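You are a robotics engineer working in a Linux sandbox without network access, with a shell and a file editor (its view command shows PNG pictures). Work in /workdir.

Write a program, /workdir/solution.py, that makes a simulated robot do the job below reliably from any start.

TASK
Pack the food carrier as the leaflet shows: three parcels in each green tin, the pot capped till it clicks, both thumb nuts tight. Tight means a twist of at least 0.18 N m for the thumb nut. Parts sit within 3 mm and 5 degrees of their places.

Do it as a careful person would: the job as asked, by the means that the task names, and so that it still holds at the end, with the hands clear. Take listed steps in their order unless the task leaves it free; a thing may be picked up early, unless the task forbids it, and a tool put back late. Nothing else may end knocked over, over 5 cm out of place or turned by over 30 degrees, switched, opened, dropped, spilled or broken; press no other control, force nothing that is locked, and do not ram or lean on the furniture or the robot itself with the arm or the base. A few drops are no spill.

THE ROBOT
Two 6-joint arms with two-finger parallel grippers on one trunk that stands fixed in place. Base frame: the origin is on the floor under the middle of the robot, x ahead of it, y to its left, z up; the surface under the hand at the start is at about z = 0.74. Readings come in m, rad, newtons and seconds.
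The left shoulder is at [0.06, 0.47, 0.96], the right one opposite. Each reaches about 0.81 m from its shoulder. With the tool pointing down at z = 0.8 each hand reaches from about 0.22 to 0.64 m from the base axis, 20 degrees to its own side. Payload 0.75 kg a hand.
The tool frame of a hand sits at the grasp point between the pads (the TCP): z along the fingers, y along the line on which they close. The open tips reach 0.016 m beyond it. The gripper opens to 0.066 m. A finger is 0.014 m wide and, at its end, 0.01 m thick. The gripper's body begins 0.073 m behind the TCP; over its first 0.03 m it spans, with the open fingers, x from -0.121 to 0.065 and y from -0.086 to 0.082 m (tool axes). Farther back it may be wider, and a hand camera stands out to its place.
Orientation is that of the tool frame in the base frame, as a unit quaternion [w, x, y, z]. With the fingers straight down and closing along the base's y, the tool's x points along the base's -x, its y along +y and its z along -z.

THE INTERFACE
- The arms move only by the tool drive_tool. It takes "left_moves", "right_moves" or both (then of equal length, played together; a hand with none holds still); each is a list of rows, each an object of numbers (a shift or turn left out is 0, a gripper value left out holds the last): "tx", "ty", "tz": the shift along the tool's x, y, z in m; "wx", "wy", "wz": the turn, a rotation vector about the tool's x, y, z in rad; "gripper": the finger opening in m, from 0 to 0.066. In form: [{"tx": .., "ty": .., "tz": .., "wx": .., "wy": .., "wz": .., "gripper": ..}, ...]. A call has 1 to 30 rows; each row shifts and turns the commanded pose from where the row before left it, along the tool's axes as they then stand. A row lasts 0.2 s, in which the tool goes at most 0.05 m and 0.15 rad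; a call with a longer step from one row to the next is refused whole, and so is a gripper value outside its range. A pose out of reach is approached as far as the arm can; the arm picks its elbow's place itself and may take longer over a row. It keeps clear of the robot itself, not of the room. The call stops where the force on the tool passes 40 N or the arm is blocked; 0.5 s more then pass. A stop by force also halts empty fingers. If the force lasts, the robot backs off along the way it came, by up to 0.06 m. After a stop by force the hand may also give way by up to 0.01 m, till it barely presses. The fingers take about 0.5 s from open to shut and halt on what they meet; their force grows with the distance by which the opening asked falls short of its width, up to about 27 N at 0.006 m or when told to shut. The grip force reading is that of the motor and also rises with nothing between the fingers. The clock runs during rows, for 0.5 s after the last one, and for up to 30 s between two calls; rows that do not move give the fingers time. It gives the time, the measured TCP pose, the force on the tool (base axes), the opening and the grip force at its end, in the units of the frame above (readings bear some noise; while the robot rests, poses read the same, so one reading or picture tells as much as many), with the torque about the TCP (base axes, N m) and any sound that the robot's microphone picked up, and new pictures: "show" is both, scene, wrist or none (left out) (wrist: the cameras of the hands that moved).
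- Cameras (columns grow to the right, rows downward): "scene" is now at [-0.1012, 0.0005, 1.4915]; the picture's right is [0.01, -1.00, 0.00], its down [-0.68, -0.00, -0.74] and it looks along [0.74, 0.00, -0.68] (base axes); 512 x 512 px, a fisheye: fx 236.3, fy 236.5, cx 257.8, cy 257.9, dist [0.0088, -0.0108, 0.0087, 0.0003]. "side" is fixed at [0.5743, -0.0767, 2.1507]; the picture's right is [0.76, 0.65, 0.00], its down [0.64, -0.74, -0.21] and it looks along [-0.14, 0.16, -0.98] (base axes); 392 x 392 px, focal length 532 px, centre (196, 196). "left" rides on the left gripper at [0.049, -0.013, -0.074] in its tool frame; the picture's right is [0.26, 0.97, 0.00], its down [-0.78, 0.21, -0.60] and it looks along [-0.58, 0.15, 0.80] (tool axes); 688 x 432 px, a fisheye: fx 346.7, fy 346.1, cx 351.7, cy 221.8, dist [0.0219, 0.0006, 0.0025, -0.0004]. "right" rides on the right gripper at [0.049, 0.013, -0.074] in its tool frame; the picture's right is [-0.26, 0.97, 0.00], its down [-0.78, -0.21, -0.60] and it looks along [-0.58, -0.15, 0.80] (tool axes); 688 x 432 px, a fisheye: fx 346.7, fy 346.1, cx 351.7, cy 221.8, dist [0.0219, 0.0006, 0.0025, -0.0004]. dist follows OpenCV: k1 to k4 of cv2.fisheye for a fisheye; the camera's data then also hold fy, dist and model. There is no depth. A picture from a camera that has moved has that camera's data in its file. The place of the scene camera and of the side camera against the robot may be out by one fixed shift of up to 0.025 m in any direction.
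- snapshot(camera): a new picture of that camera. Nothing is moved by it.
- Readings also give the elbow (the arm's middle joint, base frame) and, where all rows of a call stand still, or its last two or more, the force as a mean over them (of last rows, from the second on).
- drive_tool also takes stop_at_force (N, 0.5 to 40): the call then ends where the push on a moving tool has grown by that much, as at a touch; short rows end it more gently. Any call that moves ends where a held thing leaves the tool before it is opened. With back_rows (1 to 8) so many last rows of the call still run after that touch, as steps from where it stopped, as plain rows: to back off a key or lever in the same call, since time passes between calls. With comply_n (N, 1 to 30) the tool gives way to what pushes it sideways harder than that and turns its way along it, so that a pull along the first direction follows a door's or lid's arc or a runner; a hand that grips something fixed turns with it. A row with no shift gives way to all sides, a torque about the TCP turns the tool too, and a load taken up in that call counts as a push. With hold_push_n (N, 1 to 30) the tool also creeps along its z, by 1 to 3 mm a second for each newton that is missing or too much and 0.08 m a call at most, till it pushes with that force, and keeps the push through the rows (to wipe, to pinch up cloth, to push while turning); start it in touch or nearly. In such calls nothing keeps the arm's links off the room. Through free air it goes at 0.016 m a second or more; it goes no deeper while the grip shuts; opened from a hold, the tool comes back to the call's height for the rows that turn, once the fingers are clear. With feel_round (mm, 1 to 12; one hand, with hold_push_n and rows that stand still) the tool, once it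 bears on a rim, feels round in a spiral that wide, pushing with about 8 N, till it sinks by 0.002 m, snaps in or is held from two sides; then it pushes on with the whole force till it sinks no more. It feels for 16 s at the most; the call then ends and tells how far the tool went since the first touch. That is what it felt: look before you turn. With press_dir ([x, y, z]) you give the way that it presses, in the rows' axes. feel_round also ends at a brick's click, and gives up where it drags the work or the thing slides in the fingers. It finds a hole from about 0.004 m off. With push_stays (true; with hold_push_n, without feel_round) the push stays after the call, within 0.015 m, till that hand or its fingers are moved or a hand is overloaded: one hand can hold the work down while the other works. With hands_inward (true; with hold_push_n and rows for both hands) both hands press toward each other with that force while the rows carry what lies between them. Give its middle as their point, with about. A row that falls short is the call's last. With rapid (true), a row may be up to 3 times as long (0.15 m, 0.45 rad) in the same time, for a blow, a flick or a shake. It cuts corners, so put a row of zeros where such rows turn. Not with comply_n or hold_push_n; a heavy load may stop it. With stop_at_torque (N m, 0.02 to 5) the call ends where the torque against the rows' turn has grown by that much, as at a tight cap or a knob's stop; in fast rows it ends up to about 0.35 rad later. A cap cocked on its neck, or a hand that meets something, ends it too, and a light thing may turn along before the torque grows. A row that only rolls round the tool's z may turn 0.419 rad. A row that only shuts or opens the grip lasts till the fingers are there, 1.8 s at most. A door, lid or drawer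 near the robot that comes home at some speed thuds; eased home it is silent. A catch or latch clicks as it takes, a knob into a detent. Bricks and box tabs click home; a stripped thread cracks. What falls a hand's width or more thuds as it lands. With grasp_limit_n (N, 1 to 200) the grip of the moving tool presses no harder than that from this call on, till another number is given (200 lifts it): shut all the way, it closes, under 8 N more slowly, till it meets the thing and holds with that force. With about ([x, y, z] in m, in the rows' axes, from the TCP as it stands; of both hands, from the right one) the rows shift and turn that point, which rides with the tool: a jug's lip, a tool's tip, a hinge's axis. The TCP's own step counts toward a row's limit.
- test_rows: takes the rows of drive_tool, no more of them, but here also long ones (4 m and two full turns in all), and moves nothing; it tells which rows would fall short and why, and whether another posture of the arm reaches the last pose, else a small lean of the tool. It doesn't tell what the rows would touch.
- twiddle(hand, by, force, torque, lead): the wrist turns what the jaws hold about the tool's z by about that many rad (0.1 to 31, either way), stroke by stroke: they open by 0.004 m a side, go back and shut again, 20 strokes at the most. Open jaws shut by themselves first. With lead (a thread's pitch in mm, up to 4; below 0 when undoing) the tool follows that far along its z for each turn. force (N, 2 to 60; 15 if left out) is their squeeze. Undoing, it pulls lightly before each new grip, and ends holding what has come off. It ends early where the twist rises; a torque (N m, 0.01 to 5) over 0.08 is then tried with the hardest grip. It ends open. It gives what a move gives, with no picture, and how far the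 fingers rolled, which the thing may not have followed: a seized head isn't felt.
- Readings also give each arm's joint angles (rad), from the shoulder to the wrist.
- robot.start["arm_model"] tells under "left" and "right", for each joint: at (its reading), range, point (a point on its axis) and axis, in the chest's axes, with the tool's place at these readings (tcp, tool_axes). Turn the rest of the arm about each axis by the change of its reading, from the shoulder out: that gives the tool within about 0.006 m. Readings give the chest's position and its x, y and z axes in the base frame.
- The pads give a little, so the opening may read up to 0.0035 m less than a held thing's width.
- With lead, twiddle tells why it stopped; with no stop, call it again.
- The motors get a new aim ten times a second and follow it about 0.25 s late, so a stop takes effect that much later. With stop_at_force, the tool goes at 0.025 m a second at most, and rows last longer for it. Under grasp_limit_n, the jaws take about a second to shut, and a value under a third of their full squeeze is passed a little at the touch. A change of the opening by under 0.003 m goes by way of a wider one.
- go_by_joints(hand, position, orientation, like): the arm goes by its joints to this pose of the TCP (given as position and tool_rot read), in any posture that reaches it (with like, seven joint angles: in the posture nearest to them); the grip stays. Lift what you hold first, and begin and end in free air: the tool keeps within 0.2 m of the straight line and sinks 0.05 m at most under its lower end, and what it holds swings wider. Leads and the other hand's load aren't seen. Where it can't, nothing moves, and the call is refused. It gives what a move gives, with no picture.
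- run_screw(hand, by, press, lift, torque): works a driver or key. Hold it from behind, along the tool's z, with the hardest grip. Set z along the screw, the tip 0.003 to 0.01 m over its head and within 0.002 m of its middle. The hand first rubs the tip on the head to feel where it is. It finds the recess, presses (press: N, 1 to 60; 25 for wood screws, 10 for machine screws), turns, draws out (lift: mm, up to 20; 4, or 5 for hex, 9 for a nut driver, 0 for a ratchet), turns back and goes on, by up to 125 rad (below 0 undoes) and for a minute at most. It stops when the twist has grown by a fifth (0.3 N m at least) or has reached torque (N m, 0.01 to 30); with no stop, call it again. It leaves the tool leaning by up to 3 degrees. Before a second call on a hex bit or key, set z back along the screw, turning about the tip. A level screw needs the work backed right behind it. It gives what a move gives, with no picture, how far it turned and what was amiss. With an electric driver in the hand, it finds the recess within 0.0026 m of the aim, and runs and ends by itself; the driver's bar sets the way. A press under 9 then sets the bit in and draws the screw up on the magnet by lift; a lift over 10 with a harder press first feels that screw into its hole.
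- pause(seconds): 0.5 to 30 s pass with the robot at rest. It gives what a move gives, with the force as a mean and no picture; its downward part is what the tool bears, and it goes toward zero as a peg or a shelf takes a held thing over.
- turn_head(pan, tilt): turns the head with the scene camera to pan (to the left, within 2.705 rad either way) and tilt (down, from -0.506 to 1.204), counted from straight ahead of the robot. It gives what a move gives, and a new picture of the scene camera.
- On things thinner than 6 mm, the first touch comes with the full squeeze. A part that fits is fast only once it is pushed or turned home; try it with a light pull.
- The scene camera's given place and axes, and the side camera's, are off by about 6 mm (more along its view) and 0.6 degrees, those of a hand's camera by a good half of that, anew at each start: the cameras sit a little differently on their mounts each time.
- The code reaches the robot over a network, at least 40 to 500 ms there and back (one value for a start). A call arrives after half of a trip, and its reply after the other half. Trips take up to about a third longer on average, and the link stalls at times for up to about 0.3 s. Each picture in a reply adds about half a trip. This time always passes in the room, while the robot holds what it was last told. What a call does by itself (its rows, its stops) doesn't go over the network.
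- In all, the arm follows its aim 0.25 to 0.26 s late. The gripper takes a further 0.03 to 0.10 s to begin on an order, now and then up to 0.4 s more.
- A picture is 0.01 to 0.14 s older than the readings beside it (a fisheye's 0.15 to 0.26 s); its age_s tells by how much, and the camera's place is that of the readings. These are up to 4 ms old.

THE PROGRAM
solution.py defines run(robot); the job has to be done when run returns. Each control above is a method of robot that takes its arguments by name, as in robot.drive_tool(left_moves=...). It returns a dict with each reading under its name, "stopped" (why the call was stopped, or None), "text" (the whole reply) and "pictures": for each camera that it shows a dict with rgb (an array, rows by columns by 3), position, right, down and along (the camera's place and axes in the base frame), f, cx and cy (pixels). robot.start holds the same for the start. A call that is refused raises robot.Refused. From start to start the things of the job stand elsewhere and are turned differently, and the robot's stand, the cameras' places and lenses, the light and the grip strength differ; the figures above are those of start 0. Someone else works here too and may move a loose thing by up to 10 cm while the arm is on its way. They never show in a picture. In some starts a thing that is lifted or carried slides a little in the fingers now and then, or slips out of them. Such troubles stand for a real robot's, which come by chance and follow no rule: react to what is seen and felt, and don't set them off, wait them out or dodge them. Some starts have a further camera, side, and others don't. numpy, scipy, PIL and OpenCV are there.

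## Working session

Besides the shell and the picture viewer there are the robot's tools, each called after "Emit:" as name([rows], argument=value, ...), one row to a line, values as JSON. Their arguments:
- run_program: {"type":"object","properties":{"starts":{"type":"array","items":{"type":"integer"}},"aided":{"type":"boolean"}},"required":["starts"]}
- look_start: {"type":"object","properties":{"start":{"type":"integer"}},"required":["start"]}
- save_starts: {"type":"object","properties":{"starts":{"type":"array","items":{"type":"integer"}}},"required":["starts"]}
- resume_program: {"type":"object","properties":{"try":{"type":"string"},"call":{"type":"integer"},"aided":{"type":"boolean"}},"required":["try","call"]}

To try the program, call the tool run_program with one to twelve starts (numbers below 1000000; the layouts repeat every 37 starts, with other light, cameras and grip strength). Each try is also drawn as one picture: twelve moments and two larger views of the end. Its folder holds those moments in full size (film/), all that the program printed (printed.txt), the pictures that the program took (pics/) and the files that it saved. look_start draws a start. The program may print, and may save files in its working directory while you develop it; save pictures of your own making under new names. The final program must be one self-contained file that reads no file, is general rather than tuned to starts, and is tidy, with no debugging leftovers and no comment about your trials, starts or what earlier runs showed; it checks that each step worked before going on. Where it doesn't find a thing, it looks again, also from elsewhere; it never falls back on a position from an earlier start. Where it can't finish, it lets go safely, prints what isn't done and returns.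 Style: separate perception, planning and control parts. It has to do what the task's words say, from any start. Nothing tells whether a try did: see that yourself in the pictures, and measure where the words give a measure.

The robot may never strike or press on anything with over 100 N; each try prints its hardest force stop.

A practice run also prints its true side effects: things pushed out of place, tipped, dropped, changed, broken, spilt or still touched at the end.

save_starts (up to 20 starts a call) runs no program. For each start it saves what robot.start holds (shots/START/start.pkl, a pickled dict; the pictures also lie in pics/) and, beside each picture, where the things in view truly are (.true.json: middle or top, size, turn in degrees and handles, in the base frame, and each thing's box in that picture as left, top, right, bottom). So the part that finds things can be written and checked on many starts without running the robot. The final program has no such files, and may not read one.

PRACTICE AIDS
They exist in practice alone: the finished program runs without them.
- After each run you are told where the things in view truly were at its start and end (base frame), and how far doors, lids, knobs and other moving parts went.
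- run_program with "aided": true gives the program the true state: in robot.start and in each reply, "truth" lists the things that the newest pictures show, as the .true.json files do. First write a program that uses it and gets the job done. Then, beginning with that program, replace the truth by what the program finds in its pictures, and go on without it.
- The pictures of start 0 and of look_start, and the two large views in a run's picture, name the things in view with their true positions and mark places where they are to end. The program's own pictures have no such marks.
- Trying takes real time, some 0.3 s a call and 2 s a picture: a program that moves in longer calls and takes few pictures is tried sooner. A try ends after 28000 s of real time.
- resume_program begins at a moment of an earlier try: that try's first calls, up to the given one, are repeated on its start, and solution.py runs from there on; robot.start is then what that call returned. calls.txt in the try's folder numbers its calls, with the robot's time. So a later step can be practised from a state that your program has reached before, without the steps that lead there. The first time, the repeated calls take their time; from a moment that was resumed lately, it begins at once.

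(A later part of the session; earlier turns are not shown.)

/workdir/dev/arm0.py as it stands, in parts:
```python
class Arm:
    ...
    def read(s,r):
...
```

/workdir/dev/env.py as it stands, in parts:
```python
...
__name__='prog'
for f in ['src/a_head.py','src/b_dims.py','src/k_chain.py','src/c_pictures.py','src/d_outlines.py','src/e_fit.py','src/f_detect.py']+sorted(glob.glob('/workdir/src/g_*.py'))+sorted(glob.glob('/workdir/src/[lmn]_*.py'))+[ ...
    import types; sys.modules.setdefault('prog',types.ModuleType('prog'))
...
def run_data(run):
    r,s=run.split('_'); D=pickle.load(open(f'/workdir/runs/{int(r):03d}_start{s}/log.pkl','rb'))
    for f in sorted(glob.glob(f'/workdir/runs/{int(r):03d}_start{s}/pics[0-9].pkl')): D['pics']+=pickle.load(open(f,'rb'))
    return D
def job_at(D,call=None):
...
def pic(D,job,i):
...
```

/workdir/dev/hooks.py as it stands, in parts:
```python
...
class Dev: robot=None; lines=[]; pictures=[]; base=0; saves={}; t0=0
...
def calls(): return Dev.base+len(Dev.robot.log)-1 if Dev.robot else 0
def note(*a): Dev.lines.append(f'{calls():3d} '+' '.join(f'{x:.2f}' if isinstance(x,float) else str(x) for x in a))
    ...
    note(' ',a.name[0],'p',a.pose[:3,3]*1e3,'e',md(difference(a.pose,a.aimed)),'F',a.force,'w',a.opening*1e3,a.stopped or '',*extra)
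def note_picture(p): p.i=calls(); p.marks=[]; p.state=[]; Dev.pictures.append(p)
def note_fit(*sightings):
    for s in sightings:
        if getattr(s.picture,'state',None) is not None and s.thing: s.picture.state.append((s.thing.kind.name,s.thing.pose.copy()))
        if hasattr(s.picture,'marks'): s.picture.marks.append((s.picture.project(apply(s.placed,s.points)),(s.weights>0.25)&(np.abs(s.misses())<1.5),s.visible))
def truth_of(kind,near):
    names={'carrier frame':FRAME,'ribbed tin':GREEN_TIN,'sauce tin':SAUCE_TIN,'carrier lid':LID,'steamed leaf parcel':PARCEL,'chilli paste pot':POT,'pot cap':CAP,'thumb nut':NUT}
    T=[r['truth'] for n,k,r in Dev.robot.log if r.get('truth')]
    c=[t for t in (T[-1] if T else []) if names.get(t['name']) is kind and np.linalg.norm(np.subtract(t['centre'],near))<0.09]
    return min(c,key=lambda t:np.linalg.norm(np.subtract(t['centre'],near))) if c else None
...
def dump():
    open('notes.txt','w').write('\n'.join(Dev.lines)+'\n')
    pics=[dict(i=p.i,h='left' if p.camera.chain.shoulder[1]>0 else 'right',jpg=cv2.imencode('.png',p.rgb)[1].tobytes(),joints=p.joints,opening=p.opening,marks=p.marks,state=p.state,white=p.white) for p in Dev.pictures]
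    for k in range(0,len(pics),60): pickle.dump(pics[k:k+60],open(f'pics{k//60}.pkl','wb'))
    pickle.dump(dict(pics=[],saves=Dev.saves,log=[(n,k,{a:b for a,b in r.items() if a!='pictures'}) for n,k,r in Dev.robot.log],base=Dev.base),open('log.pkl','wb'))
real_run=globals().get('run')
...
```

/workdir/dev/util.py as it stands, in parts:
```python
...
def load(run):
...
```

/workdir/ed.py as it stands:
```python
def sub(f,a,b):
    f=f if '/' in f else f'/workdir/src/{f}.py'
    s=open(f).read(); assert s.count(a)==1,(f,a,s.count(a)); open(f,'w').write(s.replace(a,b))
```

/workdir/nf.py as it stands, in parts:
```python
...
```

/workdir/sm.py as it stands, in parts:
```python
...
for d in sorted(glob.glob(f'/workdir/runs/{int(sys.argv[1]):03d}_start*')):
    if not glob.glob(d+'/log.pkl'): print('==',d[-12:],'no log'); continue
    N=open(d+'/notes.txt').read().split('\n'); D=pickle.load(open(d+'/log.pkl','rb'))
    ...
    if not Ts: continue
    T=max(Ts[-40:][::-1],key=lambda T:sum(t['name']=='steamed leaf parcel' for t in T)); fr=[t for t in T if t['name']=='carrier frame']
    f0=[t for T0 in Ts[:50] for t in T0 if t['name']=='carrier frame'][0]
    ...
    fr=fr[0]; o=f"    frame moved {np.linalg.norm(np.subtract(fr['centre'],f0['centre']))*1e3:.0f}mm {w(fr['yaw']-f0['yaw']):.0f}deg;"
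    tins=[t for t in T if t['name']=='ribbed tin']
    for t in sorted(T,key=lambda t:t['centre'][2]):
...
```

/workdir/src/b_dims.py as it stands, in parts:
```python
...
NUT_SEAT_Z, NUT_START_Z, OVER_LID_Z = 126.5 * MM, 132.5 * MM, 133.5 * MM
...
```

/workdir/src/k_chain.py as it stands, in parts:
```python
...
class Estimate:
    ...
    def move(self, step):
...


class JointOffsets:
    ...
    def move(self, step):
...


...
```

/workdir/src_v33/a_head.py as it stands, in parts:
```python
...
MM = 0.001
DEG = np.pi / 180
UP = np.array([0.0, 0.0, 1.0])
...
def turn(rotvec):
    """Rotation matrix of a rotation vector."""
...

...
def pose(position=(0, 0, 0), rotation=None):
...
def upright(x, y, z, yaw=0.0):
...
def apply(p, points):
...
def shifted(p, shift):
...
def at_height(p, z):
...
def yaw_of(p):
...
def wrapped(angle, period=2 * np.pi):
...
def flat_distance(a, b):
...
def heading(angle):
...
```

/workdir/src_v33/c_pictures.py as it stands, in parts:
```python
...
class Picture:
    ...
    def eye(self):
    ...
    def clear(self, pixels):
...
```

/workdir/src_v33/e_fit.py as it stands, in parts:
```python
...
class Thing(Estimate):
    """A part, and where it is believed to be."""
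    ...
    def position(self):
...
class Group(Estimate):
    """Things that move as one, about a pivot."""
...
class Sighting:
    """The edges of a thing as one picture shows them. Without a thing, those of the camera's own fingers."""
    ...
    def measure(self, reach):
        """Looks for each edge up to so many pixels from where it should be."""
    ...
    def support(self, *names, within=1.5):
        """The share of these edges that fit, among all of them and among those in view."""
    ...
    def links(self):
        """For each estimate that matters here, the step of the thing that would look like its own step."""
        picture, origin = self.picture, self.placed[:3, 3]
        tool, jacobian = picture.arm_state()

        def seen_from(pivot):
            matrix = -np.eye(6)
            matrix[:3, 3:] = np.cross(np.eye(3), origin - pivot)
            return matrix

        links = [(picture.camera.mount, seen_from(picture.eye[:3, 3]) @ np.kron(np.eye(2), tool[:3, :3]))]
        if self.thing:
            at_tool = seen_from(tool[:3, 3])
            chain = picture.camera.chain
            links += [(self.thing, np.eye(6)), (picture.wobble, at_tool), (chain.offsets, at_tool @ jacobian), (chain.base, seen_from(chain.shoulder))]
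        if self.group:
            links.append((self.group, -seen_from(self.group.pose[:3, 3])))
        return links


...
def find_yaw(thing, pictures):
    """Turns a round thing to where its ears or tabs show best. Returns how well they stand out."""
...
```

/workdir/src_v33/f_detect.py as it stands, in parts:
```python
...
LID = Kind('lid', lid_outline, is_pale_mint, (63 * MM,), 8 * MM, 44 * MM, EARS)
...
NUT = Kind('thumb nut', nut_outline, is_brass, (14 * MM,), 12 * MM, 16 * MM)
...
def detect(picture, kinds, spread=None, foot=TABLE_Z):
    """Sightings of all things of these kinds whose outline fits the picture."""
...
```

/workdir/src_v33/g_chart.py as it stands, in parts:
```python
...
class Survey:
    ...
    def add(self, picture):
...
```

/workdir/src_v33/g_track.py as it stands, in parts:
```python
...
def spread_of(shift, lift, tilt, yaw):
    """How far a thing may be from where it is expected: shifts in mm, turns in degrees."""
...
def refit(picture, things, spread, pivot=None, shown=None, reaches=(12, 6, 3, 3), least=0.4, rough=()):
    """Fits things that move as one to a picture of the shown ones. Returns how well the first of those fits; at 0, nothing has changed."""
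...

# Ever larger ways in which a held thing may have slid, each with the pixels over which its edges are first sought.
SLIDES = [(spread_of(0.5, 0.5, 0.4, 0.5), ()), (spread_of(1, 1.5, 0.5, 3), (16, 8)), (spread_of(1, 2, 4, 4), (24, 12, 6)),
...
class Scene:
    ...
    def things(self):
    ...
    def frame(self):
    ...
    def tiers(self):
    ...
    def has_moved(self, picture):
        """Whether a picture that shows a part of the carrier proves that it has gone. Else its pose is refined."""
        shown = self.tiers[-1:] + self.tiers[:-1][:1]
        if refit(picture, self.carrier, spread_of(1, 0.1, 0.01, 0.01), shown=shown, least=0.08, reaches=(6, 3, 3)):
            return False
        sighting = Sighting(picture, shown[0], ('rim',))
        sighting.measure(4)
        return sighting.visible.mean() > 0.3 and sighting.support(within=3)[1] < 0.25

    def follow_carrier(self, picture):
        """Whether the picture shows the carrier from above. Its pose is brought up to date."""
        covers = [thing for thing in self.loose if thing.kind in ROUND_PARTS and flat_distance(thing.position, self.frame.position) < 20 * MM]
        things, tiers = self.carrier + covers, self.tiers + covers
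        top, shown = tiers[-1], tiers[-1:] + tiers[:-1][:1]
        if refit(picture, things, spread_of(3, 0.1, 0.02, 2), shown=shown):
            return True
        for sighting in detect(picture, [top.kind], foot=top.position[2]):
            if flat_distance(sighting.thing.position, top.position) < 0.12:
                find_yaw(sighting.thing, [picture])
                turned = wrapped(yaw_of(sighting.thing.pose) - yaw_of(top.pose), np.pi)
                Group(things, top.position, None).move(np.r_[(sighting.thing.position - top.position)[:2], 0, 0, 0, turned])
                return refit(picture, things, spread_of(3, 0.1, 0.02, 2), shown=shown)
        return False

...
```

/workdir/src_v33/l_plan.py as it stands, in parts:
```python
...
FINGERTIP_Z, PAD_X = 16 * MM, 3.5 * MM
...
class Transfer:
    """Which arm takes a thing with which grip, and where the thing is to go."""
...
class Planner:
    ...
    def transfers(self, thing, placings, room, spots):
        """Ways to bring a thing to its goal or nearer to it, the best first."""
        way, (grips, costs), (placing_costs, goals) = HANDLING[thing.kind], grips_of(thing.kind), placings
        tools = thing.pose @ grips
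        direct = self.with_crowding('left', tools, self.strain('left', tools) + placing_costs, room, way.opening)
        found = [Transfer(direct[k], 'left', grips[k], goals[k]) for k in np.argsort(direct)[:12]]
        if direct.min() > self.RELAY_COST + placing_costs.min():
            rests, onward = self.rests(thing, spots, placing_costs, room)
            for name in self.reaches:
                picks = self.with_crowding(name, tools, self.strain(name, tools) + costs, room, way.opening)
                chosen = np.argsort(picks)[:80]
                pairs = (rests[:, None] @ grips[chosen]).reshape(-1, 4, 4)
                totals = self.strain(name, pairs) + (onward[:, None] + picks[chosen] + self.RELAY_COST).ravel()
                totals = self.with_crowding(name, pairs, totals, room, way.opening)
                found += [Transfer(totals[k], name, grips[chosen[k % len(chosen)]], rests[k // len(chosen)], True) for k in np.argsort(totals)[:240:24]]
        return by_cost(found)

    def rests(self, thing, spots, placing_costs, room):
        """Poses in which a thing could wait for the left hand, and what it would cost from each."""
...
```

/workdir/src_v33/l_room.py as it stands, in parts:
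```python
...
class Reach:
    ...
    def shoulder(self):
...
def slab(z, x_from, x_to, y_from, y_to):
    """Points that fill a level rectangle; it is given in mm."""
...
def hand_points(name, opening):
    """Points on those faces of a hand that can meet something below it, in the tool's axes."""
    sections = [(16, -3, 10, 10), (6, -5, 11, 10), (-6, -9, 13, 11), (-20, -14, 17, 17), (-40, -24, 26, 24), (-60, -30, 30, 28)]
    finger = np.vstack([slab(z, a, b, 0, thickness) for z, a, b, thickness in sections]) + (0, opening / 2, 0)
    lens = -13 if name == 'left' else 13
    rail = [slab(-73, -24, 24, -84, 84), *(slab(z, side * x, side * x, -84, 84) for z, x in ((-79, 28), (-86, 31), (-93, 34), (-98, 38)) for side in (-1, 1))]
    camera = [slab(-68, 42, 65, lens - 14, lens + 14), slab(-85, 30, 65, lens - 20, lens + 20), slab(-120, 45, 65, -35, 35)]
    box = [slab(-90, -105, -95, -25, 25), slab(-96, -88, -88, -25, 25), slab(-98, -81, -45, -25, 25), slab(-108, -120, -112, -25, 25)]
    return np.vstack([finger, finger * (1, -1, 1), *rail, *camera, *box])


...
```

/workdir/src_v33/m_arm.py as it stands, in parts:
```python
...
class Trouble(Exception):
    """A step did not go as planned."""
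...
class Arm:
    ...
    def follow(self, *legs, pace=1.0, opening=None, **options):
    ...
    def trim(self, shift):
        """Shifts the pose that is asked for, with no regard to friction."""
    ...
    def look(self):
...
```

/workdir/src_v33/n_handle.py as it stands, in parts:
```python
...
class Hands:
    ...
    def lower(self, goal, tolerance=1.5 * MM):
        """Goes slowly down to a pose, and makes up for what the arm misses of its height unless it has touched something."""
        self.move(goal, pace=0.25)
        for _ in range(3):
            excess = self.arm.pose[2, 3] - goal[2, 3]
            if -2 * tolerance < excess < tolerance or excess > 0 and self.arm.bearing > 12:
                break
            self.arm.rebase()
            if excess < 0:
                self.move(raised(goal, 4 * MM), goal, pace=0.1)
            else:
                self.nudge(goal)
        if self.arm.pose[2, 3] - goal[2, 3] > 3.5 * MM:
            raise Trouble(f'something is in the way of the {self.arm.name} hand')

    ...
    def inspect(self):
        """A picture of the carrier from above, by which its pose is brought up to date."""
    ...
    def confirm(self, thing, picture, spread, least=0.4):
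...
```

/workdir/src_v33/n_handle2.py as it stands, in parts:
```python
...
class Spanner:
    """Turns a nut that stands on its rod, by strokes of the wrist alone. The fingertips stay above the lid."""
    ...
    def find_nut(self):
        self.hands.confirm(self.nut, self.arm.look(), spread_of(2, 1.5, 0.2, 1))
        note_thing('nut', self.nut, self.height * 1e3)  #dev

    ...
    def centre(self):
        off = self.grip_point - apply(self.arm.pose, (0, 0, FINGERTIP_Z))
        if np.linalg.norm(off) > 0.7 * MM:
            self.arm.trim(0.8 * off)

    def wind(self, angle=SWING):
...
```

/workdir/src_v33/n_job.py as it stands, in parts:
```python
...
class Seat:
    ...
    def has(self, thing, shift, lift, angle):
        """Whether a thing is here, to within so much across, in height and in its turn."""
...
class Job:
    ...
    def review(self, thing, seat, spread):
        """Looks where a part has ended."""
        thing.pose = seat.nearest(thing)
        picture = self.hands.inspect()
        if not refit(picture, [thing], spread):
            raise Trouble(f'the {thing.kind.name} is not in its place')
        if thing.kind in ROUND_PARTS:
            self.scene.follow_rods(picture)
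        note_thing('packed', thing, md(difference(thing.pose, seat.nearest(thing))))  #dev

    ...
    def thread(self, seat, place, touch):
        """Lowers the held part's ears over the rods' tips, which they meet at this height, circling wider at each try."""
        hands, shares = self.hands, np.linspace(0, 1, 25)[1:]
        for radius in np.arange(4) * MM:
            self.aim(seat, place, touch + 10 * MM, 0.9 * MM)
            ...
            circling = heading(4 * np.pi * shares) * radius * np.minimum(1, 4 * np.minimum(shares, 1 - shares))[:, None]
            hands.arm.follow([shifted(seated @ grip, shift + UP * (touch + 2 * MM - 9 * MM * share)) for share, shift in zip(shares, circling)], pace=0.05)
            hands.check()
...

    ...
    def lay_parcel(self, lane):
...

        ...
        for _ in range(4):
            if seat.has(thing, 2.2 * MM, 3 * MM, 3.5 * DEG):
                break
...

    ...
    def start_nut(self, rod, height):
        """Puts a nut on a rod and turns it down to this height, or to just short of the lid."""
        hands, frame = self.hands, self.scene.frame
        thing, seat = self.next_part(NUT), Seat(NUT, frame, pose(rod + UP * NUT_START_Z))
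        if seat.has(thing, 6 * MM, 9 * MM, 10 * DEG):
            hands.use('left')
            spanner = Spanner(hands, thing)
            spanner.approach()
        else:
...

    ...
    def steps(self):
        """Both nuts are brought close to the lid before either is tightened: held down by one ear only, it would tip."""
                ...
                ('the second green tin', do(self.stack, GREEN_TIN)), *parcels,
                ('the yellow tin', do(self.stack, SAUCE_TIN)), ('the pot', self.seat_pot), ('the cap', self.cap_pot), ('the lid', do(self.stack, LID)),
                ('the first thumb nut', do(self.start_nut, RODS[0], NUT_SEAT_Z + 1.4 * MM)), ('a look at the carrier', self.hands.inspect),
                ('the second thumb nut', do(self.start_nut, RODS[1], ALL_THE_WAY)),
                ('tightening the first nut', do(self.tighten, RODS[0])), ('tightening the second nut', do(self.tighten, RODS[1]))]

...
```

```bash
cd /workdir; dmesg 2>/dev/null | tail -5; uptime; ./nf.py 34_323 880 936 2 | cut -c1-175
```

```text
 21:57:04 up  5:22,  0 users,  load average: 0.09, 0.35, 2.67
880 l p [386.9 137.4 932.5] e [-0.6 0.9 -2.7 0.2 0.1 -0.1] F [ 3.4 -3.5 -5.8] w 36.90
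881 l p [386.9 137.7 933.8] e [-0.6 1.3 -1.4 0.5 -0.1 0.3] F [-0.9 0.1 -6.2] w 36.90
881 == checkpoint step 17 t 1593.40 cpu 148.83
882 l p [387.5 137.2 936.1] e [-0. 0.8 0.9 0.4 -0.2 -0.1] F [ 4.3 -3.6 -1.6] w 65.90
884 l p [394.4 221.5 945.9] e [-0.6 0.3 -0.9 -0.2 0. -0.2] F [ 1.9 -0.5 4.9] w 65.90
885 fit lid [-0.8 -0.1 0. 0. 0. 0.1] support 0.70 0.98
885 frame frame [375.2 214.5 740. ] yaw 98.9 tilt 0.1 err [-5.9 5.5 0. ] yaw 0.9  0
886 l p [394.4 221.7 943.9] e [-0. 0.2 -2. 0.1 0.1 -0.1] F [-2.4 1.1 2.8] w 38.20
888 l p [362.6 291.7 915.7] e [-0.5 -0.9 1.1 -0.1 -0.2 -0. ] F [ 1.7 -1.6 4.8] w 38.20
889 fit thumb nut [ 0.1 -1.1 0.6 -0.1 -0.1 0. ] support 0.93 0.97
889 nut thumb nut [363.1 291.5 867.1] yaw 98.9 tilt 0.2 err [-6.9 4.5 1.1] yaw -43.1  0 127.04
890 l p [363.2 291.8 889.4] e [ 0.1 0.4 -0.7 0.1 0.2 -0.1] F [ 0.9 -1.1 5.1] w 38.20
891 l p [363.1 291.9 889.2] e [-0. 0.5 -0.9 0.1 0.2 -0.1] F [ 1.5 -1.5 0.2] w 38.20
892 l p [363.3 291.8 889.3] e [ 0.2 -0.1 0.1 -0. -0.1 0. ] F [ 2.7 -1.4 -0.2] w 31.90
893 l p [362.8 291.4 889.1] e [-0.3 -0.5 -0.1 -0.3 0.1 -0.3] F [ 3.6 -2.6 -0.9] w 31.90
894 fit thumb nut [-0.8 0.8 -1. 0. 0. -0. ] support 1.00 1.00
894 nut thumb nut [362.3 292.3 866.1] yaw 98.9 tilt 0.2 err [-7.7 5.3 0.1] yaw -43.1  0 126.09
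895 l p [363. 292.1 889.2] e [-0.1 0.2 -0. -0.3 0.1 -0.2] F [ 4.2 -4.1 0. ] w 31.90
896 l p [362.7 292.1 889.2] e [-0.4 0.2 -0. -0.1 0.1 0.2] F [ 3.6 -4.1 1. ] w 25.20
897 l p [362.9 292.2 889.1] e [ -0.2 0.3 -0.1 -0.8 0.1 -146.5] F [0.2 1.1 0.2] w 24.40 stopped in row 8 (left hand): the torque grew by the amount asked; the commanded pose is
897 j6 64.29 tq -55.86 sq 18.90 ame[381, 209, 809]y-82t0 lid[382, 209, 883]y-82t0 nut[393, 131, 874]y-73t0 nut[370, 287, 874]y-109t0
898 l p [362.8 292.2 889.1] e [-0.1 0. 0. 0. 0. 0.6] F [-3.1 1.4 -0.9] w 32.10
899 l p [362.6 292.6 889.2] e [-0.3 0.4 0.1 0.2 0.1 0.4] F [-0.4 -0.1 -0.5] w 32.10
900 fit thumb nut [-0.9 0.7 -0.3 0. 0. -0. ] support 0.95 0.98
900 nut thumb nut [361.5 293. 865.9] yaw 98.9 tilt 0.1 err [-8.5 6. -0.1] yaw 27.9  0 125.84
901 l p [363.3 292.2 889.1] e [ 0.4 0. -0. 0. -0.2 0.7] F [ 6.5 -4.1 1.2] w 32.10
902 l p [363.1 292.3 889. ] e [ 0.2 0.1 -0.1 0. -0.1 0.7] F [ 6.8 -3.3 0.5] w 32.10
903 l p [361.9 292.8 887.6] e [-1. 0.6 -1.5 0.1 -0. 0.7] F [ 9.7 -4.1 -0.6] w 32.10
904 l p [361.6 292.9 887.5] e [-1.3 0.7 -1.6 0.1 0. 0.6] F [ 7.8 -4.3 -0.4] w 32.10
905 fit thumb nut [ 0.9 -0.7 -0.1 0. 0. -0.1] support 1.00 1.00
905 nut thumb nut [362.4 292.3 865.8] yaw 98.8 tilt 0.1 err [-7.6 5.3 -0.2] yaw 27.8  0 125.71
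906 l p [361.5 293.1 887.5] e [-1.4 0.9 -1.6 0.1 0. 0.8] F [ 4. -1.5 -4.3] w 32.10
907 l p [361.6 293.5 887.7] e [-1.3 1.3 -1.4 0.1 0.1 0.7] F [ 5. -2.2 -0.5] w 25.00
908 l p [361.4 295.2 888.3] e [-1.5 3. -0.7 0.6 0.3 26.5] F [-2.1 0.7 -0.4] w 24.10 stopped in row 20 (left hand): the torque grew by the amount asked; the commanded pose is n
908 j6 77.92 tq -67.21 sq 23.00 ame[380, 210, 809]y-80t0 lid[380, 210, 883]y-80t0 nut[394, 132, 874]y-71t0 nut[366, 288, 874]y-165t0
909 l p [361.4 295.2 888.3] e [-0. -0. 0. 0. -0. 0.5] F [-1.8 1.3 -0.5] w 32.10
910 l p [361.1 295.3 888.8] e [-0.3 0. 0.5 0.1 0.1 0.8] F [-7.9 5.3 -1.3] w 32.10
911 l p [361.2 294.6 889.4] e [-0.2 -0.7 1. 0.3 0. 0.6] F [-7.8 4.8 -1.6] w 32.10
912 fit thumb nut [-2.2 -2.8 4.1 -0. -0. -0.1] support 0.55 0.66
912 nut thumb nut [360.2 289.5 869.8] yaw 98.7 tilt 0.1 err [-5.8 1.5 3.8] yaw 83.7  0 129.78
913 l p [360.6 290.4 890.5] e [-0.8 -4.8 2.2 0.2 -0.1 0.6] F [-8.9 5.3 -1.9] w 32.10
914 l p [360.5 289.5 891. ] e [-0.8 -5.7 2.7 0.2 -0.1 0.8] F [-3. 2. 0.6] w 24.10
915 l p [360.4 289.4 891. ] e [-1. -5.8 2.7 1.2 -0.4 90.7] F [-3.8 1.3 -0.5] w 24.10 stopped in row 3 (left hand): the torque grew by the amount asked; the commanded pose is n
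915 j6 143.12 tq -58.80 sq 25.70 ame[380, 210, 809]y-80t0 lid[381, 210, 883]y-80t0 nut[393, 132, 874]y-71t0 nut[366, 288, 874]y-173t0
916 l p [360.4 289.4 891. ] e [ 0. 0. 0. 0. -0. 0.5] F [-2.2 1.3 -0.8] w 32.50
917 l p [360.4 289.4 891. ] e [0. 0. 0. 0.1 0. 0.5] F [-0.1 -0.1 0.4] w 32.50
918 fit thumb nut [-1.4 3.1 -3.6 -0. 0. -0. ] support 0.98 0.98
918 nut thumb nut [358.7 292.6 866.2] yaw 98.6 tilt 0.1 err [-7.3 4.6 0.2] yaw -88.4  0 126.14
919 l p [360.6 289.3 890.9] e [ 0.2 -0.1 -0.1 0. -0.1 0.5] F [ 5. -3.5 2.7] w 32.50
920 l p [360.5 289.7 890.7] e [ 0.1 0.3 -0.3 0. -0.1 0.3] F [ 3. -2.3 2.4] w 24.00
921 l p [354.8 281.3 890.3] e [-5.7 -8.1 -0.7 -0.8 0.4 -0.4] F [-2.5 1.5 -2.2] w 0.00 stopped in row 14 (left hand): the held thing left the tool; the commanded pose is now th
921 j6 97.57 tq -23.58 sq 16.60 ame[374, 215, 809]y-88t0 lid[374, 216, 883]y-88t0 nut[377, 136, 874]y-79t0 nut[370, 294, 874]y170t0
921 TROUBLE the left arm stopped in row 14 (left hand): the held thing left the tool; the commanded pose is now the measured one
922 l p [354.8 281.2 890.3] e [ 0. -0.1 -0. -0. -0. -0. ] F [-1.8 1.1 0. ] w 0.00
923 l p [354.1 281.6 938.9] e [-0.7 0.3 -1.4 0.1 0.1 0.1] F [ 0.5 -0.6 -7. ] w 0.00
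924 l p [354.6 281.3 939.9] e [-0.2 0. -0.4 -0. -0.1 0.1] F [ 2.9 -1.9 -4.9] w 66.10
926 l p [395.2 221.2 944.5] e [ 1. 0.1 -2.3 0. 0.1 0.1] F [ 1.5 -1.3 4.6] w 66.10
927 fit lid [-2.6 0.3 0. 0. -0. -0.5] support 0.07 0.10
927 fit lid [-0. 0. 0.1 0. 0. 0.2] support 0.71 1.00
927 frame frame [368.2 220.5 740.1] yaw 77.0 tilt 0.1 err [-5.8 5.5 0.1] yaw -15.0  0
929 l p [388.2 220.5 946.9] e [-0.2 1. -0. 0.2 -0.2 0.2] F [ 1.6 -1.1 4.7] w 66.10
930 fit lid [-0.4 0.3 -0. -0. 0. -0.6] support 0.69 0.97
930 frame frame [367.8 220.8 740.1] yaw 76.4 tilt 0.1 err [-6.3 5.8 0.1] yaw -15.6  0
931 l p [386.6 220.7 943.9] e [-1.6 0.2 -3. 0.1 0.6 -0.5] F [-3. 3. 0.7] w 38.30
933 l p [386.8 297.4 914.5] e [ 0.4 -0.3 -0.1 -0.2 0.1 -0.2] F [ 2.2 -1.1 5.4] w 38.30
934 fit thumb nut [-2.4 1.9 -0.8 -0. -0. 0. ] support 0.10 0.10
934 TROUBLE the thumb nut is not where it was
935 l p [386.5 297.5 913.8] e [-0.3 0.1 -0.7 0. 0.1 -0. ] F [0.4 0.3 2.9] w 38.30
936 l p [385.3 298. 963.4] e [-1.2 0.6 -0.4 0.1 0.2 0.1] F [ 0.4 -1. -6.9] w 38.30
```

```bash
cd /workdir; ./pv.py 2 1 34_323:905,912,918,927
```

```text
(no output)
```

View /workdir/v/a.png

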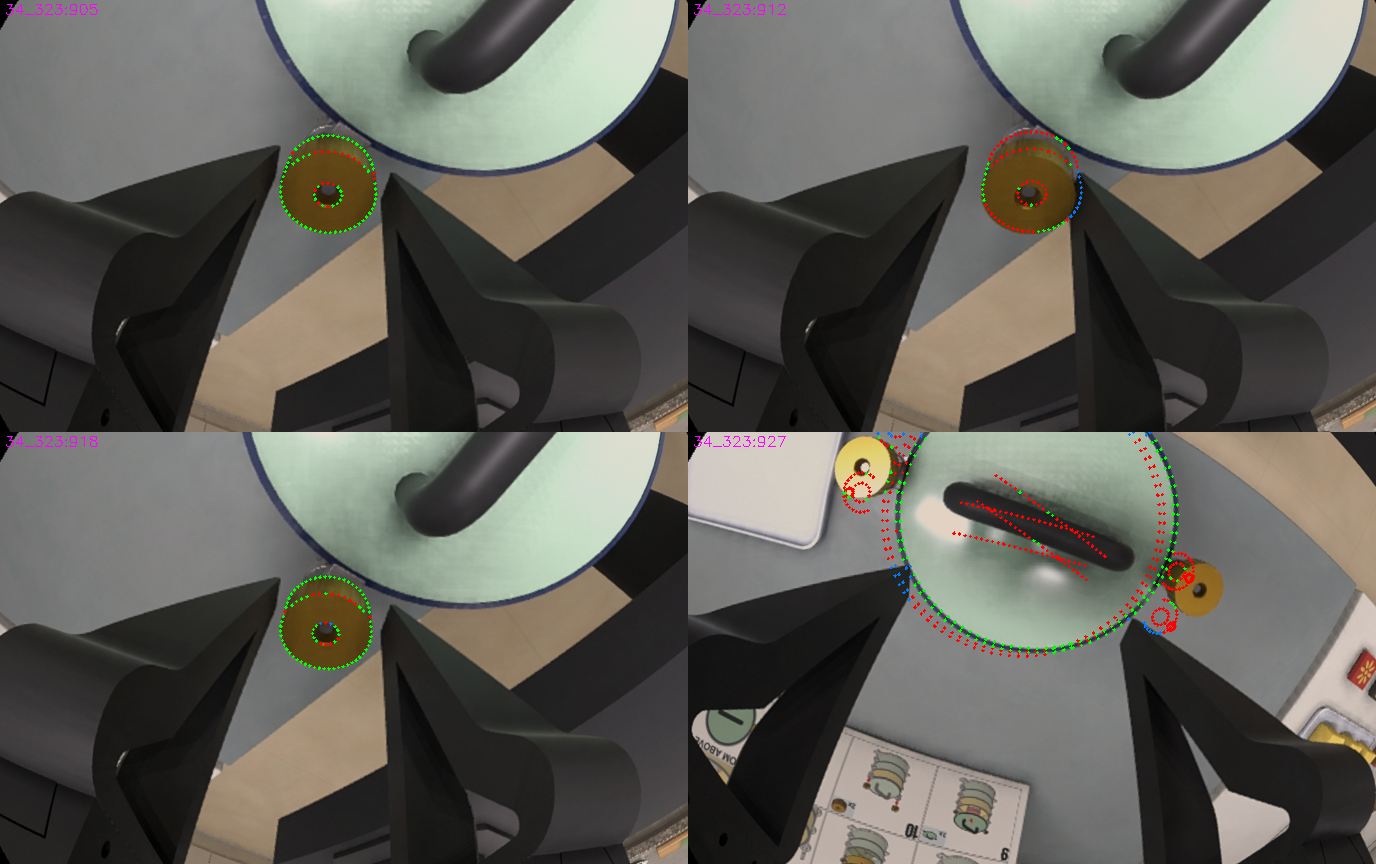

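```bash
cd /workdir; cat > ps.py <<'E'
#!/usr/bin/env python3
# ps.py RUN.. : true parcel offsets (along, outward) against the measured ones
import sys,glob,pickle,re,numpy as np
np.set_printoptions(precision=1,suppress=True,linewidth=200)
def R(a): a=np.radians(a); return np.array([[np.cos(a),-np.sin(a)],[np.sin(a),np.cos(a)]])
rows=[]
for run in sys.argv[1:]:
  for d in sorted(glob.glob(f'/workdir/runs/{int(run):03d}_start*')):
    if not glob.glob(d+'/log.pkl'): continue
    D=pickle.load(open(d+'/log.pkl','rb')); steps={int(v[0][5:]):k for k,v in D['saves'].items() if v[0].startswith('step')}
    if 15 not in steps: continue
    def offs(a,b):
        out={}; seen=set()
        for n,k,r in D['log'][a:b]:
            T=r.get('truth') or []; tins=[t for t in T if t['name']=='ribbed tin']; fr=[t for t in T if t['name']=='carrier frame']
            if len(tins)<2 or not fr: continue
            for t in T:
                if t['name']!='steamed leaf parcel': continue
                b_=min(tins,key=lambda b:abs(b['centre'][2]-0.006-t['centre'][2])); key=(tuple(t['centre']),tuple(b_['centre']),b_['yaw'])
                if key in seen: continue
                seen.add(key); y=(b_['yaw']-fr[0]['yaw']+90)%180-90+fr[0]['yaw']
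                e=np.subtract(t['centre'],b_['centre'])[:2]@R(y)*1e3; l=int(np.clip(round(e[1]/35),-1,1)); e[1]-=35*l
                out.setdefault((b_['centre'][2]>0.78,l),[]).append([e[0],e[1]*(l or 1),(t['yaw']-y+90)%180-90])
        return {k:np.mean(v,0) for k,v in out.items()}
    A,B=offs(steps[9],steps[13]),offs(steps[14],len(D['log']))
    for k in B:
        if k in A: rows.append([k[0],abs(k[1]),*A[k],*B[k]])
rows=np.array(rows,float)
for tin in (0,1):
    for lane in (0,1):
        r=rows[(rows[:,0]==tin)&(rows[:,1]==lane)]
        print('tin',tin,'side' if lane else 'mid',len(r),'before nuts mean',r[:,2:5].mean(0),'sd',r[:,2:5].std(0),'end mean',r[:,5:].mean(0),'sd',r[:,5:].std(0),'worst',np.sort(np.hypot(r[:,5],r[:,6]))[-4:])
E
chmod +x ps.py; ./ps.py 31 33 34; grep -h "packed parcel" runs/03[34]*/notes.txt | sed 's/.*truetilt [0-9]* //' | tr -d '[]' | awk '{d=sqrt($1*$1+$2*$2); h[int(d*2)]++} END{for(k=0;k<12;k++) printf "%.1f:%d ", k/2, h[k]; print ""}'; grep -h "packed parcel\| slid parcel" runs/034_start309/notes.txt | sed 's/  */ /g' | cut -c1-150
```

```text
tin 0 mid 17 before nuts mean [ 0.1 -0.2 -0.3] sd [0.8 0.7 0.7] end mean [ 0.2 -0.3 -0.3] sd [0.8 0.6 0.5] worst [1.5 1.5 1.5 1.7]
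tin 0 side 34 before nuts mean [ 0.1 -0.4 -0.3] sd [1.  0.7 0.7] end mean [ 0.  -0.5 -0.2] sd [0.9 0.6 0.6] worst [1.6 1.8 2.1 2.2]
tin 1 mid 17 before nuts mean [0.6 0.1 0. ] sd [0.8 0.6 0.7] end mean [0.6 0.1 0.1] sd [0.7 0.6 0.7] worst [1.4 1.4 1.7 2. ]
tin 1 side 34 before nuts mean [ 0.1 -0.6 -0.1] sd [0.9 0.7 0.5] end mean [ 0.2 -0.7 -0. ] sd [0.9 0.5 0.5] worst [1.8 1.9 2.  2.2]
0.0:6 0.5:32 1.0:27 1.5:12 2.0:3 2.5:1 3.0:0 3.5:0 4.0:0 4.5:0 5.0:0 5.5:0 
118 packed parcel [324.8 259. 751.2] yaw 94.5 tilt 0.1 err [ 1.9 -1. -0.3] yaw 0.5 truetilt 0 [ 0.3 -1.9 0. 0. 0. -1.7]
146 packed parcel [360.3 266.6 751. ] yaw 96.8 tilt 0.1 err [ 2.3 -0.4 -0.5] yaw 0.8 truetilt 0 [ 0.2 1.8 -0.1 -0. -0. 0.2]
199 packed parcel [288.1 257.7 751.5] yaw -83.6 tilt 0.2 err [ 1.2 -1.3 -0. ] yaw 0.4 truetilt 0 [ 1.3 0.9 0.1 0. 0. -0.1]
286 packed parcel [321.4 261.3 789.4] yaw 96.8 tilt 0.1 err [ 1.4 -0.7 -0.1] yaw -0.2 truetilt 0 [-0.6 0.6 -0. -0. 0. 0.5]
337 packed parcel [357.3 264.8 789.3] yaw -83.7 tilt 0.1 err [ 1.3 -1.2 -0.2] yaw 0.3 truetilt 0 [-0.9 0.2 -0. 0. -0. -0.1]
356 slid parcel [ 639.6 -191.1 740. ] yaw 117.8 tilt 0.0 [-90.7 -43.5 0.5]
412 packed parcel [287.3 257.6 789.3] yaw 96.5 tilt 0.1 err [ 1.3 -0.4 -0.2] yaw 0.5 truetilt 0 [0.1 0.7 0.2 0. 0. 0.2]
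```

```bash
cd /workdir; ./nf.py 34_300 519 533 1 | cut -c1-150; ./nf.py 34_300 615 626 1 | cut -c1-150; grep -h threaded runs/034_start30[34]/notes.txt | cut -c1-110
```

```text
520 r p [ 298.8 -351. 1025.8] e [-1. -0.5 -3. -0.3 0.6 0. ] F [-1.4 -0.4 -0.6] w 57.90
521 plan cap right relay 6.06 tilt 20.00 grip [-0.8 0. 19.3] goal [300. 84. 740.]
522 r p [ 298.8 -350.9 1025.8] e [-1. -0.4 -3. -0.2 0.6 0.1] F [-2.5 -0.7 -0.1] w 65.90
524 r p [ 645.1 -273.7 808.6] e [-2.9 0.5 -8.9 -0.5 1.1 0.1] F [0.6 1.3 4. ] w 65.90
525 seen cap [ 657.3 -277.5 739.9] yaw -15.1 tilt 0.0 err [-6.7 2.5 -0.1] yaw -6.1  0
526 r p [ 656.3 -277.1 779.2] e [-0.2 0.1 1.2 0.2 -0.2 -0.2] F [-13.7 -4.7 4.1] w 65.90
527 near cap [ 657.4 -277.6 739.4] yaw -14.7 tilt 0.0 err [-6.6 2.4 -0.6] yaw -5.7  0
528 r p [ 658.3 -276.4 761.1] e [ 1.7 1. 2.5 0.1 -0.5 0.5] F [-2.8 -0.4 3.5] w 65.90
529 r p [ 658.5 -276.4 759.7] e [ 0.2 0. -1.4 0.1 -0.2 -0.1] F [4.6 3.4 3.1] w 65.90
530 r p [ 655.5 -277.6 754. ] e [-3. -1.2 -5.7 -0.3 0.2 0.1] F [16.2 7.3 2.2] w 65.90
531 r p [ 656.8 -277.6 763.1] e [ 0.2 -0.2 4.4 0.2 -0.2 -0. ] F [-0.9 0.6 4.2] w 65.90
531 TROUBLE something is in the way of the right hand
532 r p [ 656.7 -277.6 762.8] e [ 0.1 -0.2 4.1 0.2 -0.2 -0. ] F [-1.4 -0.1 3.7] w 65.90
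533 r p [ 654.1 -279.7 807.6] e [-2.6 -2.1 -5.2 -0.5 0.9 -0.3] F [ 1.4 -0.1 -7.5] w 65.90
615 l p [536.3 67.7 875.4] e [ 1.8 1.8 -2.8 0.5 0.1 0.1] F [ 1. -0.7 4.4] w 66.00
616 seen lid [581.1 -23.9 740.2] yaw 89.9 tilt 0.1 err [-4.9 1.1 0.2] yaw -0.1  0
617 l p [536.1 68. 873.3] e [-0.2 0.3 -2.1 0.1 0.2 0. ] F [-5.1 4.5 1.7] w 34.30
619 l p [575.4 -17.9 801. ] e [-1.7 1. -6.8 0.5 0.8 -0.1] F [-4.7 3.6 3.4] w 34.30
620 near lid [580.8 -24.2 740.6] yaw 89.9 tilt 0.0 err [-5.2 0.8 0.6] yaw -0.1  0
621 l p [576.7 -19.1 808.1] e [-0.2 0.1 -0.2 -0.1 -0.3 0.3] F [-16.8 12.7 4.1] w 34.30
622 l p [578.4 -21.1 787.9] e [ 1.5 -2. 4.6 -0.3 -0.5 -0.1] F [-17.7 12.8 4.5] w 34.30
623 l p [577.4 -21.4 785.4] e [-1. -0.3 -2.5 -0.1 -0.2 -0.4] F [ 4.1 -3. 2.5] w 34.30
624 l p [574.5 -18.2 774.7] e [ -2.9 3.2 -10.6 0.3 0.6 -0. ] F [12. -8.2 -1.9] w 34.30
625 l p [579.5 -19.1 790. ] e [ 2.6 0.1 6.7 -0.4 -0.3 0.2] F [-18.3 13.9 3.5] w 34.30
625 TROUBLE something is in the way of the left hand
626 l p [579.6 -19.2 790. ] e [ 2.7 -0. 6.7 -0.4 -0.3 0.3] F [-17.6 12.6 4.3] w 34.30
 76 threaded 0.00 [-0.  -0.1 -0.1  0.  -0.1  0. ] [7.2 7.2]
212 threaded 0.00 [-0.  -0.  -0.1  0.  -0.   0. ] [6.7 6.4]
381 threaded 0.00 [ 1.   0.3 -0.7 -0.9  0.2 -0.5] [3.8 2.1]
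392 threaded 1.00 [ 0.   0.6 -2.9 -1.9 -1.  -0.2] [2.1 2.8]
404 threaded 2.00 [ 0.4 -0.6  1.2  0.7  1.   0.4] [8.8 7.3]
555 threaded 0.00 [ 0.  -0.  -0.1  0.  -0.1 -0. ] [6.5 6.9]
105 threaded 0.00 [-0.  -0.  -0.1  0.1 -0.1  0.1] [7. 6.]
272 threaded 0.00 [ 0.4  0.2 -0.7 -0.5 -0.  -0.3] [1.6 2.4]
279 threaded 1.00 [ 0.1 -0.   0.   0.   0.1  0. ] [8.4 8.8]
483 threaded 0.00 [-0.1  0.  -0.1 -0.1 -0.   0.1] [5.1 4.7]
631 threaded 0.00 [ 0.  -0.  -0.   0.  -0.1 -0. ] [7.8 7.4]
```

```bash
cd /workdir; python3 - <<'E'
from ed import sub
sub('g_track','''# Ever larger ways in which''','''def refit_from(steps, picture, things, spread, shown=None):
    """Fits things from each of these first steps in turn. A later fit is believed only if it is clearly better."""
    start = Group(things, (shown or things)[0].position, spread)
    best, poses = 0.0, [thing.pose for thing in things]
    for step in steps:
        start.pose = start.expected
        start.move(step)
        quality = refit(picture, things, spread, shown=shown)
        if quality > 1.1 * best:
            best, poses = quality, [thing.pose for thing in things]
    for thing, placed in zip(things, poses):
        thing.pose = placed
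    return best


SMALL_SHIFTS = [np.zeros(6), *(np.r_[heading(angle * DEG) * 3 * MM, 0, 0, 0] for angle in range(0, 360, 60))]
SMALL_TURNS = [np.r_[np.zeros(5), angle * DEG] for angle in sorted(range(-30, 31, 6), key=abs)]

# Ever larger ways in which''')
s=open('src/g_track.py').read()
a=s.index("        if refit(picture, things, spread_of(3, 0.1, 0.02, 2), shown=shown):"); b=s.index("        return False\n\n    def follow_rods")
s=s[:a]+'''        if refit_from(SMALL_TURNS, picture, things, spread_of(3, 0.1, 0.02, 2), shown):
            return True
        for sighting in detect(picture, [top.kind], foot=top.position[2]):
            if flat_distance(sighting.thing.position, top.position) < 0.12:
                find_yaw(sighting.thing, [picture])
                shift = np.r_[(sighting.thing.position - top.position)[:2], 0, 0, 0, 0]
                turned = np.r_[np.zeros(5), wrapped(yaw_of(sighting.thing.pose) - yaw_of(top.pose), np.pi)]
                return refit_from([shift + step for step in (*SMALL_TURNS, turned)], picture, things, spread_of(3, 0.1, 0.02, 2), shown) > 0
'''+s[b:]
open('src/g_track.py','w').write(s)
sub('n_handle2','''        self.hands.confirm(self.nut, self.arm.look(), spread_of(2, 1.5, 0.2, 1))
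''','''        if not refit_from(SMALL_SHIFTS, self.arm.look(), [self.nut], spread_of(2, 1.5, 0.2, 1)):
            raise Trouble('the thumb nut is not where it was')
''')
sub('n_handle2','''        off = self.grip_point - apply(self.arm.pose, (0, 0, FINGERTIP_Z))
        if np.linalg.norm(off) > 0.7 * MM:
            self.arm.trim(0.8 * off)
''','''        """Brings the fingertips round the nut. Friction may swallow a first correction, so a large miss gets more of them."""
        for tolerance in np.array([0.7, 1.8, 1.8, 1.8]) * MM:
            off = self.grip_point - apply(self.arm.pose, (0, 0, FINGERTIP_Z))
            if np.linalg.norm(off) < tolerance:
                break
            self.arm.trim(0.8 * off)
''')
sub('n_job','''        hands, frame = self.hands, self.scene.frame
        hands.inspect()
        thing = min((thing for thing in self.scene.carrier if thing.kind is NUT), key=lambda nut: flat_distance(nut.position, apply(frame.pose, rod)))
        thing.pose = at_height(frame.pose @ pose(rod), thing.position[2])
        spanner = Spanner(hands, thing)
''','''        self.hands.inspect()
        spanner = Spanner(self.hands, Thing(NUT, self.scene.frame.pose @ pose(rod + UP * (NUT_SEAT_Z + 0.5 * MM))))
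''')
sub('n_handle','''        for _ in range(3):
            excess = self.arm.pose[2, 3] - goal[2, 3]
            if -2 * tolerance < excess < tolerance or excess > 0 and self.arm.bearing > 12:''','''        for leniency in (1, 1.4, 1.7, 1.7, 1.7):
            excess = self.arm.pose[2, 3] - goal[2, 3]
            if -2 * tolerance < excess < leniency * tolerance or excess > 0 and self.arm.bearing > 12:''')
sub('n_job','seat.has(thing, 2.2 * MM, 3 * MM, 3.5 * DEG)','seat.has(thing, 2 * MM, 3 * MM, 3.5 * DEG)')
# long lines
sub('e_fit','''            links += [(self.thing, np.eye(6)), (picture.wobble, at_tool), (chain.offsets, at_tool @ jacobian), (chain.base, seen_from(chain.shoulder))]''','''            links += [(self.thing, np.eye(6)), (picture.wobble, at_tool),
                      (chain.offsets, at_tool @ jacobian), (chain.base, seen_from(chain.shoulder))]''')
sub('l_plan','''                found += [Transfer(totals[k], name, grips[chosen[k % len(chosen)]], rests[k // len(chosen)], True) for k in np.argsort(totals)[:240:24]]''','''                found += [Transfer(totals[k], name, grips[chosen[k % len(chosen)]], rests[k // len(chosen)], True)
                          for k in np.argsort(totals)[:240:24]]''')
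sub('l_room','''    rail = [slab(-73, -24, 24, -84, 84), *(slab(z, side * x, side * x, -84, 84) for z, x in ((-79, 28), (-86, 31), (-93, 34), (-98, 38)) for side in (-1, 1))]''','''    rail = [slab(-73, -24, 24, -84, 84),
            *(slab(z, side * x, side * x, -84, 84) for z, x in ((-79, 28), (-86, 31), (-93, 34), (-98, 38)) for side in (-1, 1))]''')
sub('n_job','''            hands.arm.follow([shifted(seated @ grip, shift + UP * (touch + 2 * MM - 9 * MM * share)) for share, shift in zip(shares, circling)], pace=0.05)''','''            sinking = UP * (touch + 2 * MM - 9 * MM * shares)[:, None]
            hands.arm.follow([shifted(seated @ grip, shift) for shift in circling + sinking], pace=0.05)''')
sub('n_job','''('the cap', self.cap_pot), ('the lid', do(self.stack, LID)),
''','''('the cap', self.cap_pot),
                ('the lid', do(self.stack, LID)),
''')
# hooks: keep less in memory
s=open('dev/hooks.py').read()
s=s.replace("def note_picture(p): p.i=calls(); p.marks=[]; p.state=[]; Dev.pictures.append(p)","""def note_picture(p):
    if len(Dev.pictures)>=40: flush()
    p.i=calls(); p.marks=[]; p.state=[]; Dev.pictures.append(p)
def flush():
    pics=[dict(i=p.i,h='left' if p.camera.chain.shoulder[1]>0 else 'right',jpg=cv2.imencode('.png',p.rgb)[1].tobytes(),joints=p.joints,opening=p.opening,marks=p.marks,state=p.state,white=p.white) for p in Dev.pictures]
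    pickle.dump(pics,open(f'pics{Dev.chunk}.pkl','wb')); Dev.chunk+=1; Dev.pictures=[]
    import resource; note('rss',resource.getrusage(0).ru_maxrss//1024); open('notes.txt','w').write('\\n'.join(Dev.lines)+'\\n')""")
s=s.replace("t0=0\n","t0=0; chunk=0\n")
a=s.index("    open('notes.txt','w').write('\\n'.join(Dev.lines)+'\\n')\n    pics=[dict"); b=s.index("    pickle.dump(dict(pics=[]")
s=s[:a]+"    flush()\n"+s[b:]
open('dev/hooks.py','w').write(s)
E
sed -i 's/pics\[0-9\].pkl/pics[0-9]*.pkl/' dev/env.py
cat > /tmp/t.py <<'E'
exec(open('/workdir/dev/env.py').read())
D=run_data('34_323'); job=job_at(D,881); sc=job.scene
for i,p0 in ((912,(362.4,292.3,865.8)),(918,(360.2,289.5,869.8))):
    nut=Thing(NUT,upright(*np.array(p0)*MM,98.8*DEG)); P=pic(D,job,i); t=time.time()
    print(refit_from(SMALL_SHIFTS,P,[nut],spread_of(2,1.5,0.2,1)),nut.position*1e3,time.time()-t)
sc.follow_carrier(pic(D,job,885)); print(sc.frame.position*1e3,yaw_of(sc.frame.pose)/DEG)
t=time.time(); Dev.lines.clear(); print(sc.follow_carrier(pic(D,job,927)),sc.frame.position*1e3,yaw_of(sc.frame.pose)/DEG,time.time()-t)
E
export OMP_NUM_THREADS=1 OPENBLAS_NUM_THREADS=1; python3 /tmp/t.py
```

```text
0.6776297762818971 [358.1 293.  865.7] 0.4664440155029297
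0.7658921381579377 [358.7 292.6 866.1] 0.41950225830078125
[375.2 214.5 740. ] 98.87126707175624
True [368.1 220.4 740.1] 100.73629765982 1.771698236465454
```

```bash
cd /workdir; cat > /tmp/t.py <<'E'
exec(open('/workdir/dev/env.py').read())
D=run_data('34_323'); job=job_at(D,881); sc=job.scene
sc.follow_carrier(pic(D,job,885))
r=refit
def refit(P,things,spread,**k):
    y=yaw_of(things[0].pose)/DEG; q=r(P,things,spread,**k); s=Sighting(P,sc.tiers[-1]); s.measure(3)
    print(f'{y:.0f} -> {yaw_of(things[0].pose)/DEG:.1f} q {q:.2f}',*(f'{n} {s.support(n)[0]:.2f}' for n in ('rim','rim outside','handle','ear','hole')),len(s.labels)); return q
sc.follow_carrier(pic(D,job,927))
E
export OMP_NUM_THREADS=1 OPENBLAS_NUM_THREADS=1; python3 /tmp/t.py
```

```text
99 -> 98.9 q 0.00 rim 0.03 rim outside 0.06 handle 0.02 ear 0.03 hole 0.11 298
93 -> 92.9 q 0.00 rim 0.02 rim outside 0.04 handle 0.00 ear 0.05 hole 0.18 298
105 -> 100.7 q 0.39 rim 0.69 rim outside 0.66 handle 0.12 ear 0.05 hole 0.04 298
87 -> 86.9 q 0.00 rim 0.03 rim outside 0.06 handle 0.00 ear 0.05 hole 0.00 298
111 -> 108.9 q 0.40 rim 0.70 rim outside 0.67 handle 0.08 ear 0.15 hole 0.00 298
81 -> 80.9 q 0.00 rim 0.02 rim outside 0.06 handle 0.00 ear 0.03 hole 0.04 298
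117 -> 113.9 q 0.37 rim 0.71 rim outside 0.68 handle 0.08 ear 0.00 hole 0.00 298
75 -> 74.9 q 0.00 rim 0.03 rim outside 0.07 handle 0.10 ear 0.00 hole 0.11 298
123 -> 122.2 q 0.38 rim 0.70 rim outside 0.68 handle 0.06 ear 0.00 hole 0.00 298
69 -> 68.9 q 0.00 rim 0.02 rim outside 0.06 handle 0.06 ear 0.00 hole 0.00 298
129 -> 128.9 q 0.36 rim 0.70 rim outside 0.64 handle 0.04 ear 0.00 hole 0.00 298
```

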